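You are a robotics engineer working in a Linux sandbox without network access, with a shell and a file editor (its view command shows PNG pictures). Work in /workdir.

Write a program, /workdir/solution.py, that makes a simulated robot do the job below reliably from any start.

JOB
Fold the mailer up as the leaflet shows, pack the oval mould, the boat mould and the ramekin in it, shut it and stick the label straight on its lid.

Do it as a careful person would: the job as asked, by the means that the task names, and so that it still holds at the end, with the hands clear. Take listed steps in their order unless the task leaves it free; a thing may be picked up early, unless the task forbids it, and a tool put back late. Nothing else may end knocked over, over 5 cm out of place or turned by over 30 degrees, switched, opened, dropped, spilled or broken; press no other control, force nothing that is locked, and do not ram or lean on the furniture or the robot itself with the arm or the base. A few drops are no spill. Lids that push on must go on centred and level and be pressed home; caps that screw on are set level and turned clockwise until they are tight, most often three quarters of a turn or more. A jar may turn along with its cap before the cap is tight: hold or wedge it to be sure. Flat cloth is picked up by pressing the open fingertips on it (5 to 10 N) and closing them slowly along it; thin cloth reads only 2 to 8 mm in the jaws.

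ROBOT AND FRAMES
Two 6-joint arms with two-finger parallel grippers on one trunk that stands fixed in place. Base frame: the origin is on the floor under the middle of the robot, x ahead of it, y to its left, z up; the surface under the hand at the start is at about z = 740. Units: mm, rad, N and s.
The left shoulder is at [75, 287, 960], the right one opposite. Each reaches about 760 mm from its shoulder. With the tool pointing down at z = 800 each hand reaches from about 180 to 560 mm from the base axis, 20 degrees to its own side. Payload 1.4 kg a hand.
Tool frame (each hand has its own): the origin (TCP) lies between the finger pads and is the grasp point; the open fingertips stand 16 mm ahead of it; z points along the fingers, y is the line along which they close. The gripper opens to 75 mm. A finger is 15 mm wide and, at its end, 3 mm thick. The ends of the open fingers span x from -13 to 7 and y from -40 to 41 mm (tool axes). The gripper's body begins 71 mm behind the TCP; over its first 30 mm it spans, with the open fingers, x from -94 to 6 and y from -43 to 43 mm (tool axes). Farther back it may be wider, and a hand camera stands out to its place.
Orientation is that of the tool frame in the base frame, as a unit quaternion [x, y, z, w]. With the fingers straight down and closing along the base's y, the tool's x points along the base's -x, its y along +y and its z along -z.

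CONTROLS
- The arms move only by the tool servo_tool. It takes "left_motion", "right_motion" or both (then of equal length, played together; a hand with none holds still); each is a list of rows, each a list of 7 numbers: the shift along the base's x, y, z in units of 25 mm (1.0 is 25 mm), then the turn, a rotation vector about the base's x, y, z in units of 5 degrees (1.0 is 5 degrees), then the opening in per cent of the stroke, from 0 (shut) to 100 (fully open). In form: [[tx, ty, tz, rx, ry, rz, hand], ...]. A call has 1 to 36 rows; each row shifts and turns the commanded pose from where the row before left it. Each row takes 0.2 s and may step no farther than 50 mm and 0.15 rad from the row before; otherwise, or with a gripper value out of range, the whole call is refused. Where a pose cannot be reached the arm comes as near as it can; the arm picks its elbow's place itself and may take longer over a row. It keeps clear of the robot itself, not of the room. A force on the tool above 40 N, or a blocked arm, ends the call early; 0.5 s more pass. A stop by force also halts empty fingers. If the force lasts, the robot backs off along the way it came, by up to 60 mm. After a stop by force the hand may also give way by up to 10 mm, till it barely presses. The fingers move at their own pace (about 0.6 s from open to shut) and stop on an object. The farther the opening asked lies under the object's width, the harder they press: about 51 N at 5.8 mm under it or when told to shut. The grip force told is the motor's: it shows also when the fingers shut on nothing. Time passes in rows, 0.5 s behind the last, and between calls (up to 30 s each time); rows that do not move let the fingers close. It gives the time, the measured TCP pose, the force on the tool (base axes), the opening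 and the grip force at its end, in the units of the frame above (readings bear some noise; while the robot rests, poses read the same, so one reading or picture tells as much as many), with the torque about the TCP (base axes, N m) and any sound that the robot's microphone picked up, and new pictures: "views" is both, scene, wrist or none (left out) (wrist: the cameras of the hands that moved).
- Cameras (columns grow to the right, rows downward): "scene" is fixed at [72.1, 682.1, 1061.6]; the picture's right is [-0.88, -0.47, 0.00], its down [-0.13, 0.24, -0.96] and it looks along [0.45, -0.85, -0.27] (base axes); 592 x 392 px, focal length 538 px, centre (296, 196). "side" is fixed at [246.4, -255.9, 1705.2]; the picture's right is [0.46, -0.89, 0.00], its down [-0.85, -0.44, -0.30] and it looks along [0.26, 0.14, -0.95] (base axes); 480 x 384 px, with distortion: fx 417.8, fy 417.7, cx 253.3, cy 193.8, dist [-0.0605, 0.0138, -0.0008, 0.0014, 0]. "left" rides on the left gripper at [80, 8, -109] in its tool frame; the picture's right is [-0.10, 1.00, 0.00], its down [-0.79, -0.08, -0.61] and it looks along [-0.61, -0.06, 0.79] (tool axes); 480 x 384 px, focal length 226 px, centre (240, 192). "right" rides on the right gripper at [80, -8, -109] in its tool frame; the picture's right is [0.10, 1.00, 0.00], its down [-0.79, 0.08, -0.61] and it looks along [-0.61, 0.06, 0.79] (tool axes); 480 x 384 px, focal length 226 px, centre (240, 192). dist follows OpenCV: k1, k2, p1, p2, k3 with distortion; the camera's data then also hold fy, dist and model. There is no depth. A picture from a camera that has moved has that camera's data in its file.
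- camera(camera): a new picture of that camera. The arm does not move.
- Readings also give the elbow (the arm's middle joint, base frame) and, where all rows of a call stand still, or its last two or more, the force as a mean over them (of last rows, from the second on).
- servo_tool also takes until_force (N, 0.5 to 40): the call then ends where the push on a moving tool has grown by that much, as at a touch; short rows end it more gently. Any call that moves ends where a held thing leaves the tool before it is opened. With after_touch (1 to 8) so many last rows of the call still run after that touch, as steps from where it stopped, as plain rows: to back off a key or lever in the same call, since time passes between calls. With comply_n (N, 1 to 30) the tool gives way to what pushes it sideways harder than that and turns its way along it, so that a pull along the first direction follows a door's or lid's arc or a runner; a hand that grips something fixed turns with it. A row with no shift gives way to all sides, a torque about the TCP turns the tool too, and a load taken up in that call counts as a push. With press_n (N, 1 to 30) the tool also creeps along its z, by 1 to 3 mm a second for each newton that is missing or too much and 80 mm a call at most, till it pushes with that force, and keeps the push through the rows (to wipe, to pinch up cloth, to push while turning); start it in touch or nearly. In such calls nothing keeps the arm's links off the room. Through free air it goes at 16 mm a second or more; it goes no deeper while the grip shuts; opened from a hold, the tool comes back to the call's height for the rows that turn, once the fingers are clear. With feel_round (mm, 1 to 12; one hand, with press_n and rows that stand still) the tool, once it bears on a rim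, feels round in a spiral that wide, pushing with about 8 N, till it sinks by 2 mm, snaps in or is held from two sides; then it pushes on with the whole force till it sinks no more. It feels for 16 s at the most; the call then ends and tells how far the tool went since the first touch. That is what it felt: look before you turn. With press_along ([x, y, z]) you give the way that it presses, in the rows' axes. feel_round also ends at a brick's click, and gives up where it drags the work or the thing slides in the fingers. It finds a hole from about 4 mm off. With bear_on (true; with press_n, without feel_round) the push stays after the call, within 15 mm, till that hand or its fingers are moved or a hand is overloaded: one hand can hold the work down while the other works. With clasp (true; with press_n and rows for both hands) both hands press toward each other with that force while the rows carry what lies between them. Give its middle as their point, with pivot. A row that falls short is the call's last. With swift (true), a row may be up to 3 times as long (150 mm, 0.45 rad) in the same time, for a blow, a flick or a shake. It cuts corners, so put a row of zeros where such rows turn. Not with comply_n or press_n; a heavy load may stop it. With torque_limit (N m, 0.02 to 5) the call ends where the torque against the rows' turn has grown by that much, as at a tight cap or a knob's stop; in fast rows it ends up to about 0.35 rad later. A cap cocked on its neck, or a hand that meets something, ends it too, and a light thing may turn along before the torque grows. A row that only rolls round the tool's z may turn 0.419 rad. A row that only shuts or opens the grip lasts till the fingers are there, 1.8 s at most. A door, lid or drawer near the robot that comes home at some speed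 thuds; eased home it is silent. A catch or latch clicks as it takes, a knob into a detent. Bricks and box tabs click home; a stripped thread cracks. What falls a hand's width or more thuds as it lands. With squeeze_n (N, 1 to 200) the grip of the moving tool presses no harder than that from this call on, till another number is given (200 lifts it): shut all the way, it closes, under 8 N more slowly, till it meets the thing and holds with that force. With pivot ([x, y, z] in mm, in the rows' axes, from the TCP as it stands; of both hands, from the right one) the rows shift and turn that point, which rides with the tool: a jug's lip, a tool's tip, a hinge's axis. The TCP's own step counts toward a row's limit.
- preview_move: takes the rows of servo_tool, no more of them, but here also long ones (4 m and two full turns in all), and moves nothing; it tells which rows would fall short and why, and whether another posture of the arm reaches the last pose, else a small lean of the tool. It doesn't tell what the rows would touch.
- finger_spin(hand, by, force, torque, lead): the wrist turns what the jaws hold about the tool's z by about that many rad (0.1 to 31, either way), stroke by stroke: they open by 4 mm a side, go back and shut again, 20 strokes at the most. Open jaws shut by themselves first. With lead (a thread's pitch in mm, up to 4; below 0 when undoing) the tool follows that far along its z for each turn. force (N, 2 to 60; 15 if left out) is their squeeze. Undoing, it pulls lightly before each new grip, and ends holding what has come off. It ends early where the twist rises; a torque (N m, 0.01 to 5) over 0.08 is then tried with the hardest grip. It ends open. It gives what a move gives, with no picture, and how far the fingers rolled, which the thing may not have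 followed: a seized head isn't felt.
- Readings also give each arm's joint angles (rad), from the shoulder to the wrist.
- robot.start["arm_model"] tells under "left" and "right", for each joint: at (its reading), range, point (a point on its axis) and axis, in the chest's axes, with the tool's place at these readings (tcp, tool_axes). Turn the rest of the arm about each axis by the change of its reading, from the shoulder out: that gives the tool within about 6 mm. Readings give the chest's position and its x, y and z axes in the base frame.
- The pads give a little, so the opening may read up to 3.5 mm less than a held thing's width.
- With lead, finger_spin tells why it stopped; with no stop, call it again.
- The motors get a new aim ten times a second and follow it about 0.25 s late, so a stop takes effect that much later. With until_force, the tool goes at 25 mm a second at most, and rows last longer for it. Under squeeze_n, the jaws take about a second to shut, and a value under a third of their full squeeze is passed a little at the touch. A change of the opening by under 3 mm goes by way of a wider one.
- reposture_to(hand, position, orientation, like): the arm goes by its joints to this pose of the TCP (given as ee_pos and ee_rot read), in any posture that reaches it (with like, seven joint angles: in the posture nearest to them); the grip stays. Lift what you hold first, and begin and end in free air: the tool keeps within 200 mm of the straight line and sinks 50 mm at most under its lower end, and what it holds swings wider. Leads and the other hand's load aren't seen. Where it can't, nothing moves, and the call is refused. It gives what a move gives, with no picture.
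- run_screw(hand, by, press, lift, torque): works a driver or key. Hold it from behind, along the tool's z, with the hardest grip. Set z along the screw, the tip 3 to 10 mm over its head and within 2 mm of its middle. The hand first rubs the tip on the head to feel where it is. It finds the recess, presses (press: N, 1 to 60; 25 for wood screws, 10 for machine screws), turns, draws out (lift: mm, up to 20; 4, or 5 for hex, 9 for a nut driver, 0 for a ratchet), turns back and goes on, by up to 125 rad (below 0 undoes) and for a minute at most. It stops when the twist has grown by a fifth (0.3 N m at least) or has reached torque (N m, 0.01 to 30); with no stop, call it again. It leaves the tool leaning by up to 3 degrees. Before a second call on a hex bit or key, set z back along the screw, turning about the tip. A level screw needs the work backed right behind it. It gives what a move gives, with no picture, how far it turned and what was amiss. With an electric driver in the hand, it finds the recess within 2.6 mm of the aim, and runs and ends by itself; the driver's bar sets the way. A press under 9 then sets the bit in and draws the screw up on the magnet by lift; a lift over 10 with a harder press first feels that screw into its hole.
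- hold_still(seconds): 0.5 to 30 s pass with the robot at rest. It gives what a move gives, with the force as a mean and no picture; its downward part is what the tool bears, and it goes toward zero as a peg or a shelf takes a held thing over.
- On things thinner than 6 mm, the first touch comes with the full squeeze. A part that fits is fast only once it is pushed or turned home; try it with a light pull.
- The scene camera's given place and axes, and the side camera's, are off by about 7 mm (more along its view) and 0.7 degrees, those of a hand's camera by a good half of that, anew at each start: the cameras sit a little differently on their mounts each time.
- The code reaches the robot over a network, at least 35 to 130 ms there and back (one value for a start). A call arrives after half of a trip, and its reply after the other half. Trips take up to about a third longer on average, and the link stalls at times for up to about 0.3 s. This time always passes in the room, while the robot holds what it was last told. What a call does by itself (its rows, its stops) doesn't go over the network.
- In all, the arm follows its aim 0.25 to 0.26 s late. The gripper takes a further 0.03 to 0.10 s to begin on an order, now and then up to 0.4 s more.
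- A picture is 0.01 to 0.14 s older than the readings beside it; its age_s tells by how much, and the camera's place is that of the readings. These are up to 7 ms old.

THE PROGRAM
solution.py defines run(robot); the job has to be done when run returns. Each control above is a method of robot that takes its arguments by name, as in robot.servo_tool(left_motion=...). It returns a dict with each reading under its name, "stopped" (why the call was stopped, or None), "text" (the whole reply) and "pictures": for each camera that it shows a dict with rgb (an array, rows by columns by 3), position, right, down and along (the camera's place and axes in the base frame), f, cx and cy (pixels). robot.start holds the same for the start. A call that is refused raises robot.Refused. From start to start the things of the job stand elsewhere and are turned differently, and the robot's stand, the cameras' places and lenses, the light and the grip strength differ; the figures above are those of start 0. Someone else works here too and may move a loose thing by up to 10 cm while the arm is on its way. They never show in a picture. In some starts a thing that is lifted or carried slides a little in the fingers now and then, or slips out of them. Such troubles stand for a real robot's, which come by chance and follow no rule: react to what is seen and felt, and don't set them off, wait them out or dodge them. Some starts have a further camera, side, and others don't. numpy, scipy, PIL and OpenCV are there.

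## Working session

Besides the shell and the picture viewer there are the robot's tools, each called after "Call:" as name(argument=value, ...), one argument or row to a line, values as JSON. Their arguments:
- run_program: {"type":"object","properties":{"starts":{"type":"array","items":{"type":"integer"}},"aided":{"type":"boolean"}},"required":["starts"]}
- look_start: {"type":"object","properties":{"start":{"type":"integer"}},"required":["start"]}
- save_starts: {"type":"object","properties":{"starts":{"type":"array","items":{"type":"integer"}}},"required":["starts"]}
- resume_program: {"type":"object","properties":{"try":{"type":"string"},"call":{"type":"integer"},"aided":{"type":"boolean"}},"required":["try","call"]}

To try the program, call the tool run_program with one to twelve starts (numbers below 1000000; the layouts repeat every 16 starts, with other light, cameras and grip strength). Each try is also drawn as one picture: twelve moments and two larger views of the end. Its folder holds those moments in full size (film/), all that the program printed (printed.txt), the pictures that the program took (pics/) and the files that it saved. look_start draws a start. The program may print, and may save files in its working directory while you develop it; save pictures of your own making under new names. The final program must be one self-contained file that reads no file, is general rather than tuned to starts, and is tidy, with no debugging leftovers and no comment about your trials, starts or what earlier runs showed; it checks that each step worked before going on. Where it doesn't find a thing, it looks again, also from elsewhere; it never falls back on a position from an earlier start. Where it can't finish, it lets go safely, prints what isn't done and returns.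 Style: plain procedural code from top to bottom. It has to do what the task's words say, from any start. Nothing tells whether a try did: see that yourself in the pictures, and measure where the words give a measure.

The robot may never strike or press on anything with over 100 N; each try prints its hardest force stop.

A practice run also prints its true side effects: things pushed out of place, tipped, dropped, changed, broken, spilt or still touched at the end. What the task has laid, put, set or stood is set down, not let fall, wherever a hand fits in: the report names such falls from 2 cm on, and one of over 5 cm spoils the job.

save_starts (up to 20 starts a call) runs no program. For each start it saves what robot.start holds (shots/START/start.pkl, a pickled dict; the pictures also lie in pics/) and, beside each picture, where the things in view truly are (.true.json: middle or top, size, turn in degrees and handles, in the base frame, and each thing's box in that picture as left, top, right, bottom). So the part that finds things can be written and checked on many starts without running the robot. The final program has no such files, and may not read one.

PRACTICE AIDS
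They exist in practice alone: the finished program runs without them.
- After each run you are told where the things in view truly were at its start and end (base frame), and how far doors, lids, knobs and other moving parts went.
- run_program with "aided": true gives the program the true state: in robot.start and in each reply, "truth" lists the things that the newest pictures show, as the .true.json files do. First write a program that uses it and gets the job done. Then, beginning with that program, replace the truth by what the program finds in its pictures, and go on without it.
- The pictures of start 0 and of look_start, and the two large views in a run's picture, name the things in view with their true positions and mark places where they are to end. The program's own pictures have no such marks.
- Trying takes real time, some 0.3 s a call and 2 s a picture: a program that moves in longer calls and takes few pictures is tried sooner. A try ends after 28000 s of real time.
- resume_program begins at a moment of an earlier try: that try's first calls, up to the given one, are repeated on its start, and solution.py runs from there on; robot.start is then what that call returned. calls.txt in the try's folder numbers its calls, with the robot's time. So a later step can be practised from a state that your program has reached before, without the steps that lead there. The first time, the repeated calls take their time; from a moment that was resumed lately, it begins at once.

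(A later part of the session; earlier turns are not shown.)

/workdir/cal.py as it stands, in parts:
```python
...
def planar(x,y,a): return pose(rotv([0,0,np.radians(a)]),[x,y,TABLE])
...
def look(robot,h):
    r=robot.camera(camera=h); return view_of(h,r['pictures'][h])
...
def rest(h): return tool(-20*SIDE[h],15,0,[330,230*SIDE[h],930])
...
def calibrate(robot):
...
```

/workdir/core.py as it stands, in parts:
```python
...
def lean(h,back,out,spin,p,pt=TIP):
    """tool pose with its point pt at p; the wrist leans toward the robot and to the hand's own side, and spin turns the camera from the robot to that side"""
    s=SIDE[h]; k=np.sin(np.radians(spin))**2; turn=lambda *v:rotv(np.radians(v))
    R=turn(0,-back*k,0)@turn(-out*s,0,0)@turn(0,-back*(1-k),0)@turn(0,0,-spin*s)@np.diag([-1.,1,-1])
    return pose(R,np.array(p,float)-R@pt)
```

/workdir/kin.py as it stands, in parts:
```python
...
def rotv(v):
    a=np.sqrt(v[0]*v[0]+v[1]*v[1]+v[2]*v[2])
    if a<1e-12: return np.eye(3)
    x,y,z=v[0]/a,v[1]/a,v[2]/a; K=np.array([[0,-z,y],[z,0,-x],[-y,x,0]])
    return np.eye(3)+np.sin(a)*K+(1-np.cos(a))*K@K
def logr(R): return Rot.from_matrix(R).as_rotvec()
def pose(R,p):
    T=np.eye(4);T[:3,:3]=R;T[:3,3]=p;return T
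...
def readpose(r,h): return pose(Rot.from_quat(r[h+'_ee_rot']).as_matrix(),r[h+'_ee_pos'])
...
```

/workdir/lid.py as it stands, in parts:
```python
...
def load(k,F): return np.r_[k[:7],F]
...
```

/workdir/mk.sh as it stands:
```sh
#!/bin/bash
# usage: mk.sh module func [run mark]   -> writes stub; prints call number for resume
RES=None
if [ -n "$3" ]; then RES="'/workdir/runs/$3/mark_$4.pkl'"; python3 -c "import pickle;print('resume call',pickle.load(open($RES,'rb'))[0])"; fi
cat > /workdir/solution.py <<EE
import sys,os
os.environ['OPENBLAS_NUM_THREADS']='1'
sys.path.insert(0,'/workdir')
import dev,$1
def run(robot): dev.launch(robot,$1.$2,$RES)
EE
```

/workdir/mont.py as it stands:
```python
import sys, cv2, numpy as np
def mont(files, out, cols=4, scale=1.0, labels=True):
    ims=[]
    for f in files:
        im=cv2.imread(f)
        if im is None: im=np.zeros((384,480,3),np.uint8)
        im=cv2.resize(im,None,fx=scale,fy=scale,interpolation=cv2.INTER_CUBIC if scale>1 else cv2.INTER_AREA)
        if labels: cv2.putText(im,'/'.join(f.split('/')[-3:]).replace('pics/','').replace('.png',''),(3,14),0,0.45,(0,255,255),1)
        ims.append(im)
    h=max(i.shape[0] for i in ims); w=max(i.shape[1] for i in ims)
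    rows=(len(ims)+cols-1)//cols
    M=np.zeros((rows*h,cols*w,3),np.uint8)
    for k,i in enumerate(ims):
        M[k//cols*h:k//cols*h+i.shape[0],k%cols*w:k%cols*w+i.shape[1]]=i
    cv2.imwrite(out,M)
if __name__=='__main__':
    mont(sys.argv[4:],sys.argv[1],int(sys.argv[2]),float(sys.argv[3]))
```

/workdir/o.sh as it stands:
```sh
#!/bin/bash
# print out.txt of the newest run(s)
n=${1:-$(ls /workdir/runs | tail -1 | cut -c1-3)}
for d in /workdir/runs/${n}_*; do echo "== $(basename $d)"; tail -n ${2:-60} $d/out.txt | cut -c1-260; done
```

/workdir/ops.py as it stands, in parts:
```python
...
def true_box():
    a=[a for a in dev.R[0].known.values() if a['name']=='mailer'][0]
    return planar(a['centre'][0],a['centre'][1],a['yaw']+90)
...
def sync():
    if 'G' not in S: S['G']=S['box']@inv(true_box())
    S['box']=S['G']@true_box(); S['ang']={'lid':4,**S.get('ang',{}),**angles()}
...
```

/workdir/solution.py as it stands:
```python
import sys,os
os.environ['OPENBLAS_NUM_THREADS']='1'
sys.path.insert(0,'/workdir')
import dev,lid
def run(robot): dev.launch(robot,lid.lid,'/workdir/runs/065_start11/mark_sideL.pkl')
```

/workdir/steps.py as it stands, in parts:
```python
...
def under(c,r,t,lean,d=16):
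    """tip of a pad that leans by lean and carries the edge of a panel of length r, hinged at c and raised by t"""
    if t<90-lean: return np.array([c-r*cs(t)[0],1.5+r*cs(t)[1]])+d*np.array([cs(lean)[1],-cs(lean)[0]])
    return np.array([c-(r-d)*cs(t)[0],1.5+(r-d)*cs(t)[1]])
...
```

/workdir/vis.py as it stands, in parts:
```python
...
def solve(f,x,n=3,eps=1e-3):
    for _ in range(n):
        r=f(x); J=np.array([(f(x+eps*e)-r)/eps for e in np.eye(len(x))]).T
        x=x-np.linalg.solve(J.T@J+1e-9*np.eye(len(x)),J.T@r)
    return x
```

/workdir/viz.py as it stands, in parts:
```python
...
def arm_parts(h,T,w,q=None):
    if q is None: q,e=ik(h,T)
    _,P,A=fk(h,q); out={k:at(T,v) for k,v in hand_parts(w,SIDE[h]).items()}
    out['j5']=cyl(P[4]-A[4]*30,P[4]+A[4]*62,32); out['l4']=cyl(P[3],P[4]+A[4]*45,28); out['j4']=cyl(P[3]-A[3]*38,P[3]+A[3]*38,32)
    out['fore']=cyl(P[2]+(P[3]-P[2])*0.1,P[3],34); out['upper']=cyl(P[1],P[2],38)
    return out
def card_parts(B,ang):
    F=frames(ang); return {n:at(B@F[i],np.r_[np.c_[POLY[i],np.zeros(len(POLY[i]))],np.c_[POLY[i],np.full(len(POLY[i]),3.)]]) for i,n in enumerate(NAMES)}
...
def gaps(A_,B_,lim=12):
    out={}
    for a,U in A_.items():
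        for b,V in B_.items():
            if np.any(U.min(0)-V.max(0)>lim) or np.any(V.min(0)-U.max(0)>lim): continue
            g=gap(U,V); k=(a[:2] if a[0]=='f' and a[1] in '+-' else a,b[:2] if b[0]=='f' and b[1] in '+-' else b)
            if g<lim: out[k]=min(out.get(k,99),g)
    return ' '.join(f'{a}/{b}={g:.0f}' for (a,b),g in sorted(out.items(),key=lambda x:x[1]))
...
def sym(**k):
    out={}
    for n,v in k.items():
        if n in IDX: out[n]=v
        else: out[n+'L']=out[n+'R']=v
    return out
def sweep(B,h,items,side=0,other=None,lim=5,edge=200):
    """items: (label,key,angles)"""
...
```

```bash
cd /workdir; cp lid.py lid_075.py; ls runs/075_start11/pics | tail -4; ls runs/075_start11/film; python3 mont.py /tmp/m.png 2 1 $(ls runs/075_start11/pics/*side.png | tail -1) $(ls runs/075_start11/pics/*scene.png | tail -1)
```

```text
283_side.json
283_side.png
284_scene.json
284_scene.png
00_326s.png
01_344s.png
02_362s.png
03_362s.png
04_382s.png
05_402s.png
06_424s.png
07_447s.png
08_473s.png
09_473s.png
10_486s.png
11_486s.png
```

View /tmp/m.png

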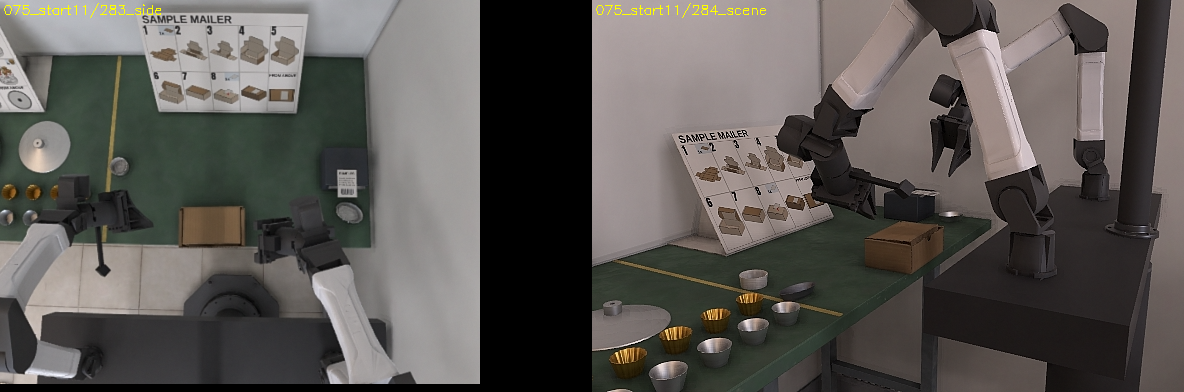

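```bash
cd /workdir
ls runs/049_start11/*.png; python3 mont.py /tmp/m.png 3 1 runs/049_start11/{boat,ram,oval,label,label2,label3}.png; python3 - <<'E'
import json
t=json.load(open([f for f in __import__('glob').glob('/workdir/shots/11/pics/*side*.true.json')][0]))
for a in (t if isinstance(t,list) else t['things']):
    if not a['name'].startswith('mailer '): print(a)
E
```

```text
runs/049_start11/boat.png
runs/049_start11/film.png
runs/049_start11/label.png
runs/049_start11/label2.png
runs/049_start11/label3.png
runs/049_start11/oval.png
runs/049_start11/ram.png
{'name': 'mailer', 'centre': [427.0, -25.0, 741.0], 'size': [176.0, 103.0, 3.0], 'yaw': -90.0, 'tilt': 0, 'foot_top_z': [740.0, 743.0], 'box': [197, 201, 258, 238]}
{'name': 'oval mould', 'centre': [450.0, -374.0, 749.0], 'size': [54.0, 81.0, 19.0], 'yaw': -26.0, 'tilt': 0, 'foot_top_z': [740.0, 759.0], 'box': [336, 202, 363, 223]}
{'name': 'boat mould', 'centre': [470.0, 304.0, 748.0], 'size': [34.0, 82.0, 17.0], 'yaw': 167.0, 'tilt': 0, 'foot_top_z': [740.0, 757.0], 'box': [102, 195, 128, 209]}
{'name': 'ramekin', 'centre': [577.0, 300.0, 751.0], 'size': [52.0, 52.0, 22.0], 'yaw': 129.0, 'tilt': 0, 'foot_top_z': [740.0, 762.0], 'box': [110, 157, 129, 175]}
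{'name': 'label', 'centre': [524.0, -355.0, 815.0], 'size': [52.0, 76.0, 0.0], 'yaw': -90.0, 'tilt': 0, 'foot_top_z': [815.0, 816.0], 'box': [337, 170, 357, 197]}
```

View /tmp/m.png

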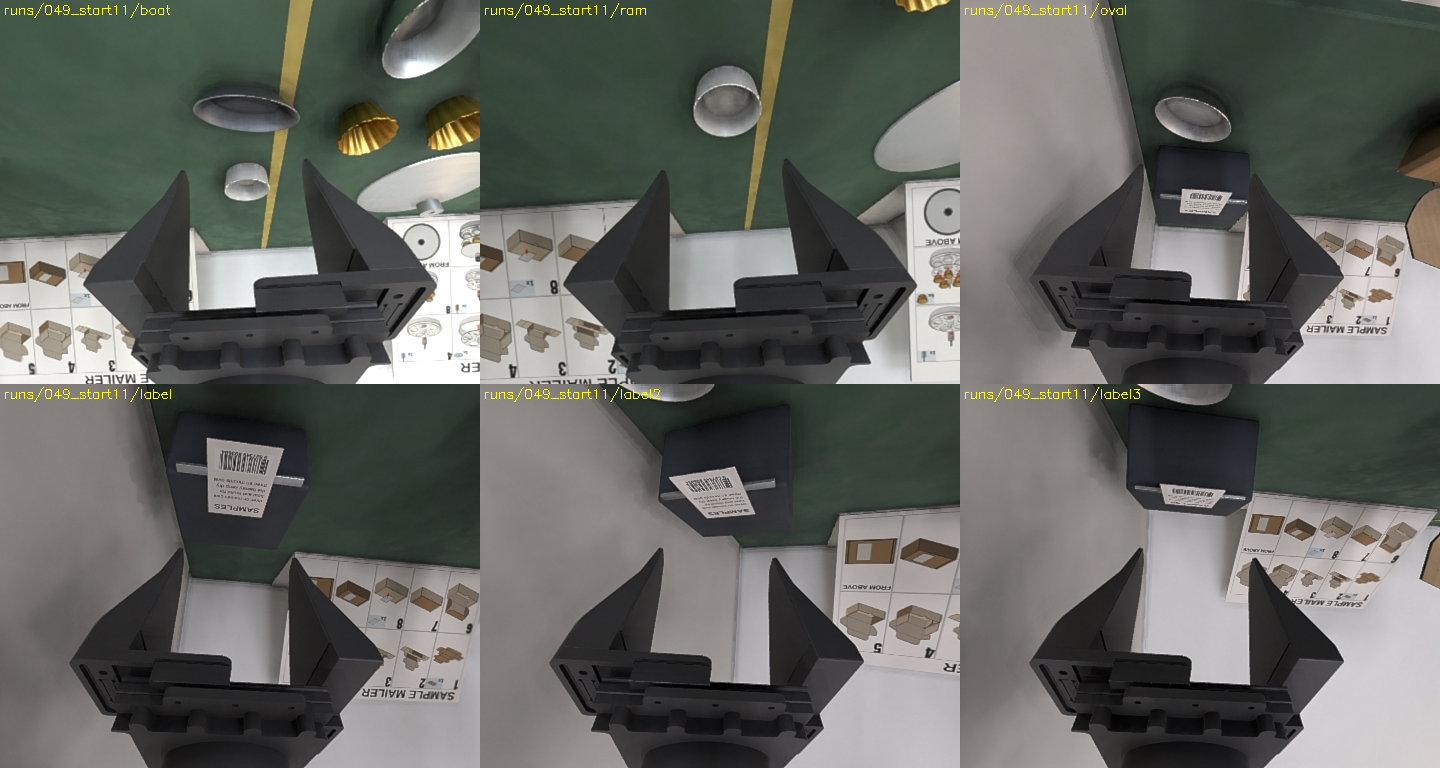

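```bash
cd /workdir; cat > t1.py <<'E'
from lid import *
import viz
B=planar(402,10,0); S['box']=B
base=viz.sym(front=90,back=90,outer=90,top=95,inner=85,fear=90,bear=90,lid=4)
card=viz.card_parts(B,base)
def ell(x,y,a,A,Bb,n=60):
    t=np.arange(n)*2*np.pi/n; c,s=cs(a); P=np.c_[A*np.cos(t),Bb*np.sin(t)]@np.array([[c,s],[-s,c]])+[x,y]; return P
def flat(x,y,a,z=3): return pose(rotv([0,0,np.radians(a)]),[x,y,z])
for h,w,Y,turn in((R,54,43,1),(L,34,-53,-1)):
  for back,out,a in((30,8,10),(30,8,14),(30,10,12),(28,10,14),(26,10,14)):
    z=3.5+w/2*cs(out)[1]+2.3
    T=B@flat(0,Y,a*turn)@lean(h,back,out,0,[0,0,z]); p=viz.arm_parts(h,T,w+4); p.pop('upper')
    e=ell(0,Y,a*turn,40.5,w/2)
    print(h,back,out,a,'z',round(z,1),'rim',np.abs(e[:,1]).max().round(1),round(ik(h,T)[1],1),viz.gaps(p,card,7))
for a,b in((10,10),(14,12)):
  O=ell(0,43,a,40.5,27,200);Bo=ell(0,-53,-b,41,17,200)
  for x in(12,15,18):
    ys=np.arange(-20,0,.25); c=[min(np.linalg.norm(O-[x,y],axis=1).min(),np.linalg.norm(Bo-[x,y],axis=1).min())-26 for y in ys]; print(a,b,x,ys[np.argmax(c)],round(max(c),1))
for x,back in((12,10),(15,10),(15,15),(12,15)):
    T=B@lean(L,back,10,90,[x,-10,14]); p=viz.arm_parts(L,T,56); p.pop('upper'); print(x,back,round(ik(L,T)[1],1),viz.gaps(p,card,7))
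E
python3 t1.py
```

```text
right 30 8 10 z 9.6 rim 70.5 0.0 f-/lid=-11 body/lid=-8 f+/lid=0 f+/wingL=2 f+/innerL=2 f-/base=3 f+/topL=3 body/wingL=6 f+/fearL=6
right 30 8 14 z 9.6 rim 70.9 0.0 f-/lid=-14 body/lid=-12 f+/lid=0 f-/base=3 f+/wingL=3 f+/innerL=5 f+/topL=6 body/flap=6
right 30 10 12 z 10.5 rim 70.7 0.0 f-/lid=-13 body/lid=-10 f+/lid=0 f-/base=3 f+/wingL=3 f+/innerL=5 f+/topL=6 body/wingL=7
right 28 10 14 z 10.5 rim 70.9 0.0 f-/lid=-18 body/lid=-16 f+/lid=-2 f+/wingL=-0 body/flap=3 f-/base=3 body/wingL=4 f+/innerL=6
right 26 10 14 z 10.5 rim 70.9 0.0 f-/lid=-21 body/lid=-20 f+/lid=-6 f+/wingL=-1 body/flap=-0 body/wingL=-0 f-/base=3 f+/innerL=6
left 30 8 10 z 8.2 rim 71.2 0.0 f+/lid=-9 body/lid=-8 f-/lid=-1 f-/wingR=1 f-/innerR=1 f-/topR=2 f+/base=3 body/wingR=4 f-/fearR=5
left 30 8 14 z 8.2 rim 72.2 0.0 f+/lid=-12 body/lid=-11 f-/lid=-0 f-/wingR=1 f+/base=3 f-/innerR=3 f-/topR=5 body/wingR=5
left 30 10 12 z 8.8 rim 71.6 0.0 f+/lid=-11 body/lid=-10 f-/lid=-1 f-/wingR=1 f+/base=3 f-/innerR=4 body/wingR=5 f-/topR=5
left 28 10 14 z 8.8 rim 72.2 0.0 body/lid=-16 f+/lid=-16 f-/lid=-4 f-/wingR=-1 body/wingR=1 f+/base=3 body/flap=4 f-/innerR=5 f-/topR=6
left 26 10 14 z 8.8 rim 72.2 0.0 body/lid=-19 f+/lid=-19 f-/lid=-8 body/wingR=-4 f-/wingR=-2 body/flap=2 f+/base=3 f-/innerR=5 f-/topR=6 j5/flap=7
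10 10 12 -10.0 1.3
10 10 15 -10.0 2.0
10 10 18 -10.0 2.7
14 12 12 -10.25 1.3
14 12 15 -10.25 2.1
14 12 18 -10.0 2.9
12 10 0.0 j5/flap=-6 f+/lid=-5 body/lid=0 f-/front=1 f+/back=1 f-/base=2 body/wingR=5 f+/wingR=6
15 10 0.0 j5/flap=-9 f+/lid=-8 f+/back=-1 body/lid=0 body/wingR=2 f-/base=2 f-/front=4 f+/wingR=4 l4/flap=6
15 15 0.0 f+/lid=-1 f-/front=0 f+/back=1 f-/base=2 body/lid=5
12 15 0.0 f-/front=-3 f+/lid=0 f-/base=2 f+/back=5
```

```bash
cd /workdir; cat > t1.py <<'E'
from lid import *
import viz
for edge in(204,254,304,354):
  for y in (0,-60):
    B=planar(edge+73,y,0); print(edge,y)
    a=(18,20,90)
    def arc(t,N=1.2):
        x,z=under(51.5,160,t,18,np.interp(t,[20,60],[16,24])); c,s=cs(t); return key(a,[x,28,z],max(30,75-t),(N*c,0,N*s*0.3))
    viz.sweep(B,L,[('hi',key(a,[-125,28,80],75),{}),('low',key(a,[-122,28,-15],75),{})],side=-1,other=key((5,35,90),[85,30,3]),edge=edge,lim=2)
E
python3 t1.py
```

```text
204 0
hi:  body/stand=-18 LR 
low:  j5/stand=-34 wrist/stand=-34 body/stand=-27 l4/stand=-10 stalk/stand=15 LR 
204 -60
hi:  body/stand=-18 stalk/stand=10 LR 
low:  wrist/stand=-34 j5/stand=-33 body/stand=-27 l4/stand=-10 stalk/stand=15 LR 
254 0
hi:   LR 
low:  j5/stand=13 LR 
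254 -60
hi:   LR 
low:  j5/stand=14 LR 
304 0
hi:   LR 
low:   LR 
304 -60
hi:   LR 
low:   LR 
354 0
hi:   LR 
low:   LR 
354 -60
hi:   LR 
low:   LR 
```

```bash
cd /workdir; python3 - <<'E'
import json,numpy as np,cv2,glob
c=json.load(open('runs/075_start11/pics/283_side.json')); print({k:v for k,v in c.items() if k not in('rgb',)})
def ray(c,u):
    if 'dist' in c and c['dist']:
        K=np.array([[c['f'],0,c['cx']],[0,c.get('fy',c['f']),c['cy']],[0,0,1]]); x,y=cv2.undistortPoints(np.float64([[u]]),K,np.array(c['dist'])).ravel()
    else: x,y=(u[0]-c['cx'])/c['f'],(u[1]-c['cy'])/c['f']
    return np.array(c['position']),x*np.array(c['right'])+y*np.array(c['down'])+c['along']
for u in((100,313),(200,314),(330,316),(44,313),(386,318)):
    o,d=ray(c,u); print(u,(o+d*(919-o[2])/d[2]).round())
c=json.load(open('runs/075_start11/pics/284_scene.json'))
for u in((332,280),(332,345),(462,188)):
    o,d=ray(c,u); print(u,(o+d*(919-o[2])/d[2]).round(),(o+d*(380-o[1])/d[1]).round())
for s in range(16):
    t=json.load(open(glob.glob(f'shots/{s}/pics/*scene*.true.json')[0])); t=t if isinstance(t,list) else t['things']
    print(s,sorted({a['name'] for a in t if not a['name'].startswith('mailer')}),end=' ')
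E
```

```text
{'position': [338.7, -98.4, 1786.0], 'right': [0.0177, -0.9998, 0.0], 'down': [-0.9873, -0.0174, -0.1578], 'along': [0.1578, 0.0028, -0.9875], 'f': 359.9, 'cx': 253.3, 'cy': 193.8, 'fy': 359.7, 'dist': [-0.0605, 0.0138, -0.0008, 0.0014, 0], 'model': 'radial', 'age_s': 0.04}
(100, 313) [186. 261. 919.]
(200, 314) [191.  24. 919.]
(330, 316) [ 191. -280.  919.]
(44, 313) [181. 398. 919.]
(386, 318) [ 188. -412.  919.]
(332, 280) [109. 564. 919.] [193. 380. 846.]
(332, 345) [ 49. 693. 919.] [192. 380. 749.]
(462, 188) [107. -39. 919.] [ 23. 380. 992.]
0 ['boat mould', 'label', 'oval mould', 'ramekin'] 1 ['boat mould', 'label', 'oval mould', 'ramekin'] 2 ['boat mould', 'fluted gold cup', 'label', 'oval mould', 'plain silver cup', 'ramekin'] 3 ['boat mould', 'label', 'oval mould', 'ramekin'] 4 ['boat mould', 'label', 'oval mould', 'ramekin'] 5 ['boat mould', 'fluted gold cup', 'label', 'oval mould', 'plain silver cup', 'ramekin'] 6 ['boat mould', 'fluted gold cup', 'label', 'oval mould', 'plain silver cup', 'ramekin'] 7 ['boat mould', 'label', 'oval mould', 'ramekin'] 8 ['boat mould', 'fluted gold cup', 'label', 'oval mould', 'plain silver cup', 'ramekin'] 9 ['boat mould', 'label', 'oval mould', 'ramekin'] 10 ['boat mould', 'fluted gold cup', 'label', 'oval mould', 'plain silver cup', 'ramekin'] 11 ['boat mould', 'label', 'oval mould', 'ramekin'] 12 ['boat mould', 'label', 'oval mould', 'ramekin'] 13 ['boat mould', 'label', 'oval mould', 'plain silver cup', 'ramekin'] 14 ['boat mould', 'label', 'oval mould', 'ramekin'] 15 ['boat mould', 'label', 'label feeder', 'oval mould', 'ramekin'] 
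```

```bash
cd /workdir; ls shots/8/pics shots/15/pics | head -30; python3 mont.py /tmp/m.png 3 0.9 shots/8/pics/*scene.png shots/15/pics/*scene.png shots/5/pics/*scene.png $(ls shots/{8,15,5,2,6,13}/pics/*side.png 2>/dev/null | head -3)
```

```text
shots/15/pics:
000_left.json
000_left.png
000_left.true.json
000_right.json
000_right.png
000_right.true.json
000_scene.json
000_scene.png
000_scene.true.json
000_side.json
000_side.png
000_side.true.json

shots/8/pics:
000_left.json
000_left.png
000_left.true.json
000_right.json
000_right.png
000_right.true.json
000_scene.json
000_scene.png
000_scene.true.json
000_side.json
000_side.png
000_side.true.json
```

View /tmp/m.png

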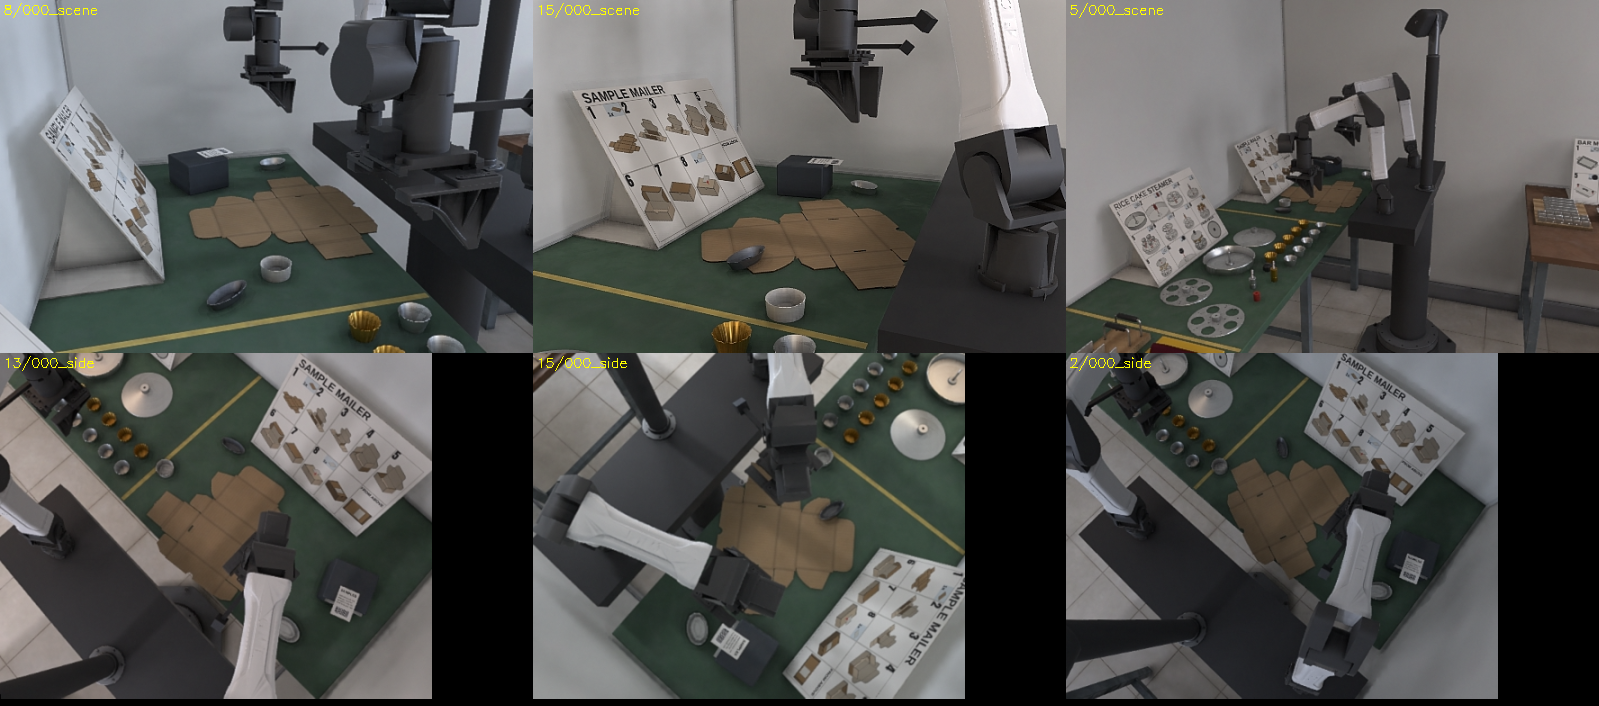

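```bash
cd /workdir; python3 - <<'E'
import json,numpy as np,cv2,glob
def ray(f,u):
    c=json.load(open(f))
    if c.get('dist'):
        K=np.array([[c['f'],0,c['cx']],[0,c.get('fy',c['f']),c['cy']],[0,0,1]]); x,y=cv2.undistortPoints(np.float64([[u]]),K,np.array(c['dist'])).ravel()
    else: x,y=(u[0]-c['cx'])/c['f'],(u[1]-c['cy'])/c['f']
    d=x*np.array(c['right'])+y*np.array(c['down'])+c['along']; return np.array(c['position']),d/np.linalg.norm(d)
def tri(rs):
    A=sum(np.eye(3)-np.outer(d,d) for o,d in rs); b=sum((np.eye(3)-np.outer(d,d))@o for o,d in rs); p=np.linalg.solve(A,b); return p.round(),[round(np.linalg.norm(np.cross(p-o,d))) for o,d in rs]
S=lambda n,c:f'shots/{n}/pics/000_{c}.json'
print(tri([ray(S(13,'side'),(67,147)),ray(S(2,'side'),(79,139)),ray('runs/075_start11/pics/283_side.json',(44,313)),ray('runs/075_start11/pics/284_scene.json',(332,280)),ray(S(5,'scene'),(313,251))]))
for f,u in((S(5,'scene'),(313,268)),('runs/075_start11/pics/284_scene.json',(332,345))):
    o,d=ray(f,u); print((o+d*(420-o[1])/d[1]).round(),(o+d*(440-o[1])/d[1]).round())
for s in range(16):
    ts=[a for f in glob.glob(f'shots/{s}/pics/*.true.json') for a in (lambda t:t if isinstance(t,list) else t['things'])(json.load(open(f)))]
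    print(s,[(a['centre'],a['size']) for a in ts if a['name']=='label feeder'][:1],sorted({tuple(a['centre'][:2]) for a in ts if 'cup' in a['name']})[:2])
E
```

```text
(array([163., 433., 858.]), [14, 9, 6, 11, 11])
[175. 420. 783.] [169. 440. 793.]
[174. 420. 770.] [164. 440. 781.]
0 [] []
1 [] []
2 [] [(318.0, 400.0), (318.0, 475.0)]
3 [] []
4 [] []
5 [] [(318.0, 300.0), (318.0, 375.0)]
6 [] [(318.0, 300.0), (318.0, 375.0)]
7 [] []
8 [] [(268.0, 300.0), (268.0, 375.0)]
9 [] []
10 [] [(418.0, 400.0), (418.0, 475.0)]
11 [] []
12 [] []
13 [] [(318.0, 400.0), (318.0, 475.0)]
14 [] []
15 [([495.0, -289.0, 777.0], [120.0, 118.0, 75.0])] []
```

```bash
cd /workdir; cat > exp11.py <<'E'
from lid import *
import pickle
def probe(robot,h,T):
    T0=readpose(S['r'],h); d=np.r_[(T[:3,3]-T0[:3,3])/25,np.degrees(logr(T[:3,:3]@T0[:3,:3].T))/5]
    r=robot.preview_move(**{h+'_motion':[[*map(float,d),100.]]}); return r['text'].replace('\n',' ')
def run(robot):
    calibrate(robot); robot.camera(camera='side'); sync(); print(true_box()[:3,3],S['box'][:3,3])
    vs=[]
    for h,spin,p in((L,90,[260,120,960]),(L,90,[300,330,930]),(R,90,[260,-120,960])):
        go(robot,h,lean(h,0,10,spin,p),step=40,still=2); vs.append(look(robot,h)); cv2.imwrite(f'slab{len(vs)}.png',vs[-1]['rgb'][...,::-1])
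        go(robot,h,rest(h),step=40)
    pickle.dump((vs,S['G']),open('slab.pkl','wb'))
    go(robot,L,lean(L,5,20,90,[270,28,830]),step=40)
    for x in(230,215,200,185,170,150):
        for att in((5,20,90),(18,20,90),(12,45,90)):
            T=lean(L,*att,[x,28,728],np.array([1,-37.5,16.])); print(x,att,probe(robot,L,T)[:230])
E
./mk.sh exp11 run
```

```text
(no output)
```

Call:
run_program(
  starts=[8],
  aided=true,
)

```text
start 8: the program ran to its end; ended at 61 s after 48 calls; force stops 0; side effects: none; picture: runs/076_start8/film.png
truly, at the start (base frame, mm): mailer middle [275.0, -117.0, 741.0], turned -90.0 degrees; oval mould middle [281.0, -426.0, 749.0], turned -66.0 degrees; mailer inside top [279.0, -117.0, 743.0], turned -90.0 degrees; boat mould middle [511.0, 170.0, 748.0], turned 128.0 degrees; ramekin middle [419.0, 116.0, 751.0], turned -2.0 degrees; label middle [448.0, -364.0, 815.0], turned -71.0 degrees; plain silver cup middle [268.0, 375.0, 753.0], turned -141.0 degrees; fluted gold cup middle [344.0, 375.0, 753.0], turned -141.0 degrees; plain silver cup middle [268.0, 450.0, 753.0], turned -154.0 degrees; mailer right wall top middle [276.0, -267.0, 741.0], turned to -0.0 degrees (shut 90.0, open 0.0); fluted gold cup middle [344.0, 450.0, 753.0], turned -154.0 degrees; mailer right outer wall middle [276.0, -234.0, 741.0], turned to -0.0 degrees (shut 90.0, open 0.0); mailer right inner wall middle [276.0, -298.0, 741.0], turned to -0.0 degrees (shut 90.0, open 0.0); plain silver cup middle [268.0, 300.0, 753.0], turned -128.0 degrees; mailer right back ear middle [355.0, -224.0, 741.0], turned to 0.0 degrees (shut 90.0, open 0.0); fluted gold cup middle [344.0, 300.0, 753.0], turned -128.0 degrees
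truly, at the end (base frame, mm): mailer middle [275.0, -117.0, 741.0], turned -90.0 degrees; oval mould middle [281.0, -426.0, 749.0], turned -66.0 degrees; mailer inside top [279.0, -117.0, 743.0], turned -90.0 degrees; boat mould middle [511.0, 170.0, 748.0], turned 128.0 degrees; ramekin middle [419.0, 116.0, 751.0], turned -2.0 degrees; label middle [448.0, -364.0, 815.0], turned -71.0 degrees; mailer left wall top middle [275.0, 33.0, 741.0], turned to -0.0 degrees (shut 90.0, open 0.0); mailer left inner wall middle [275.0, 65.0, 741.0], turned to -0.0 degrees (shut 90.0, open 0.0); mailer left outer wall middle [275.0, 1.0, 741.0], turned to -0.0 degrees (shut 90.0, open 0.0); mailer left front ear middle [196.0, -10.0, 741.0], turned to -0.0 degrees (shut 90.0, open 0.0); mailer left back ear middle [354.0, -9.0, 741.0], turned to 0.0 degrees (shut 90.0, open 0.0); mailer front wall middle [195.0, -117.0, 741.0], turned to -0.0 degrees (shut 90.0, open 0.0); mailer back wall middle [356.0, -116.0, 741.0], turned to -0.0 degrees (shut 90.0, open 0.0); mailer left lid wing middle [435.0, -18.0, 741.0], turned to 0.0 degrees (shut 90.0, open 0.0); mailer right back ear middle [355.0, -224.0, 741.0], turned to 0.0 degrees (shut 90.0, open 0.0); mailer right outer wall middle [276.0, -234.0, 741.0], turned to -0.0 degrees (shut 90.0, open 0.0)
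truly, parts that move: mailer right wall top turns from 90 (shut) to 0 (open) degrees: -0 at the start, -0 to -0 on the way, -0 at the end; mailer right outer wall turns from 90 (shut) to 0 (open) degrees: -0 at the start, -0 to -0 on the way, -0 at the end; mailer right inner wall turns from 90 (shut) to 0 (open) degrees: -0 at the start, -0 to -0 on the way, -0 at the end; mailer right back ear turns from 90 (shut) to 0 (open) degrees: 0 at the start, 0 to 0 on the way, 0 at the end; mailer back wall turns from 90 (shut) to 0 (open) degrees: -0 at the start, -0 to -0 on the way, -0 at the end; mailer lid turns from 90 (shut) to 0 (open) degrees: -0 at the start, -0 to -0 on the way, -0 at the end; mailer left inner wall turns from 90 (shut) to 0 (open) degrees: -0 at the start, -0 to -0 on the way, -0 at the end; mailer right lid wing turns from 90 (shut) to 0 (open) degrees: 0 at the start, 0 to 0 on the way, 0 at the end
```

```bash
cd /workdir; ./o.sh "" 100 | cut -c1-260; python3 mont.py /tmp/m.png 3 1 runs/076_start8/slab?.png
```

```text
== 076_start8
19 cal 10 [('l', 98, 0.88, 1.2), ('r', 152, 0.93, 0.5), ('l', 156, 0.74, 1.0), ('l', 160, 0.77, 0.6), ('l', 165, 0.76, 0.6), ('l', 143, 0.77, 0.8), ('r', 160, 0.78, 1.1), ('r', 191, 0.92, 0.9), ('r', 176, 0.85, 0.6), ('r', 137, 0.78, 1.3)] [ 276.7 -118.6] -0.0
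20 [ 275. -117.  740.] [ 276.7 -118.6  740. ]
31 230 (5, 20, 90) every row is in reach
32 230 (18, 20, 90) every row is in reach
33 230 (12, 45, 90) every row is in reach
34 215 (5, 20, 90) every row is in reach
35 215 (18, 20, 90) left hand would fall short: row 1 (row 1: the arm would meet the robot's body; short by 13.0 mm and 0.035 rad; no clear posture reaches the last pose from here; it does with the tool turned by [0.035, 0.244, -0.087] rad about the 
36 215 (12, 45, 90) every row is in reach
37 200 (5, 20, 90) every row is in reach
38 200 (18, 20, 90) left hand would fall short: row 1 (row 1: the arm would meet the robot's body; short by 34.0 mm and 0.087 rad; no clear posture reaches the last pose from here; it does with the tool turned by [0.07, 0.489, -0.175] rad about the b
39 200 (12, 45, 90) left hand would fall short: row 1 (row 1: the arm would meet the robot's body; short by 24.0 mm and 0.105 rad; no clear posture reaches the last pose from here; it does with the tool turned by [0.052, 0.175, -0.192] rad about the 
40 185 (5, 20, 90) left hand would fall short: row 1 (row 1: the arm would meet the robot's body; short by 28.0 mm and 0.017 rad; no clear posture reaches the last pose from here; it does with the tool turned by [0.017, 0.244, -0.105] rad about the 
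41 185 (18, 20, 90) left hand would fall short: row 1 (row 1: the arm would meet the robot's body; short by 47.0 mm and 0.122 rad; no clear posture reaches the last pose from here)
42 185 (12, 45, 90) left hand would fall short: row 1 (row 1: the arm would meet the robot's body; short by 42.0 mm and 0.192 rad; no clear posture reaches the last pose from here; it does with the tool turned by [0.087, 0.367, -0.367] rad about the 
43 170 (5, 20, 90) left hand would fall short: row 1 (row 1: the arm would meet the robot's body; short by 46.0 mm and 0.017 rad; no clear posture reaches the last pose from here; it does with the tool turned by [0.017, 0.489, -0.192] rad about the 
44 170 (18, 20, 90) left hand would fall short: row 1 (row 1: the arm would meet the robot's body; short by 58.0 mm and 0.14 rad; no clear posture reaches the last pose from here)
45 170 (12, 45, 90) left hand would fall short: row 1 (row 1: the arm would meet the robot's body; short by 55.0 mm and 0.227 rad; no clear posture reaches the last pose from here)
46 150 (5, 20, 90) left hand would fall short: row 1 (row 1: the arm would meet the robot's body; short by 66.0 mm and 0.017 rad; no clear posture reaches the last pose from here)
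47 150 (18, 20, 90) left hand would fall short: row 1 (row 1: the arm would meet the robot's body; short by 74.0 mm and 0.157 rad; no clear posture reaches the last pose from here)
48 150 (12, 45, 90) left hand would fall short: row 1 (row 1: the arm would meet the robot's body; short by 72.0 mm and 0.262 rad; no clear posture reaches the last pose from here)
48 MARK end
48 END real 57 cpu 13 sim None
```

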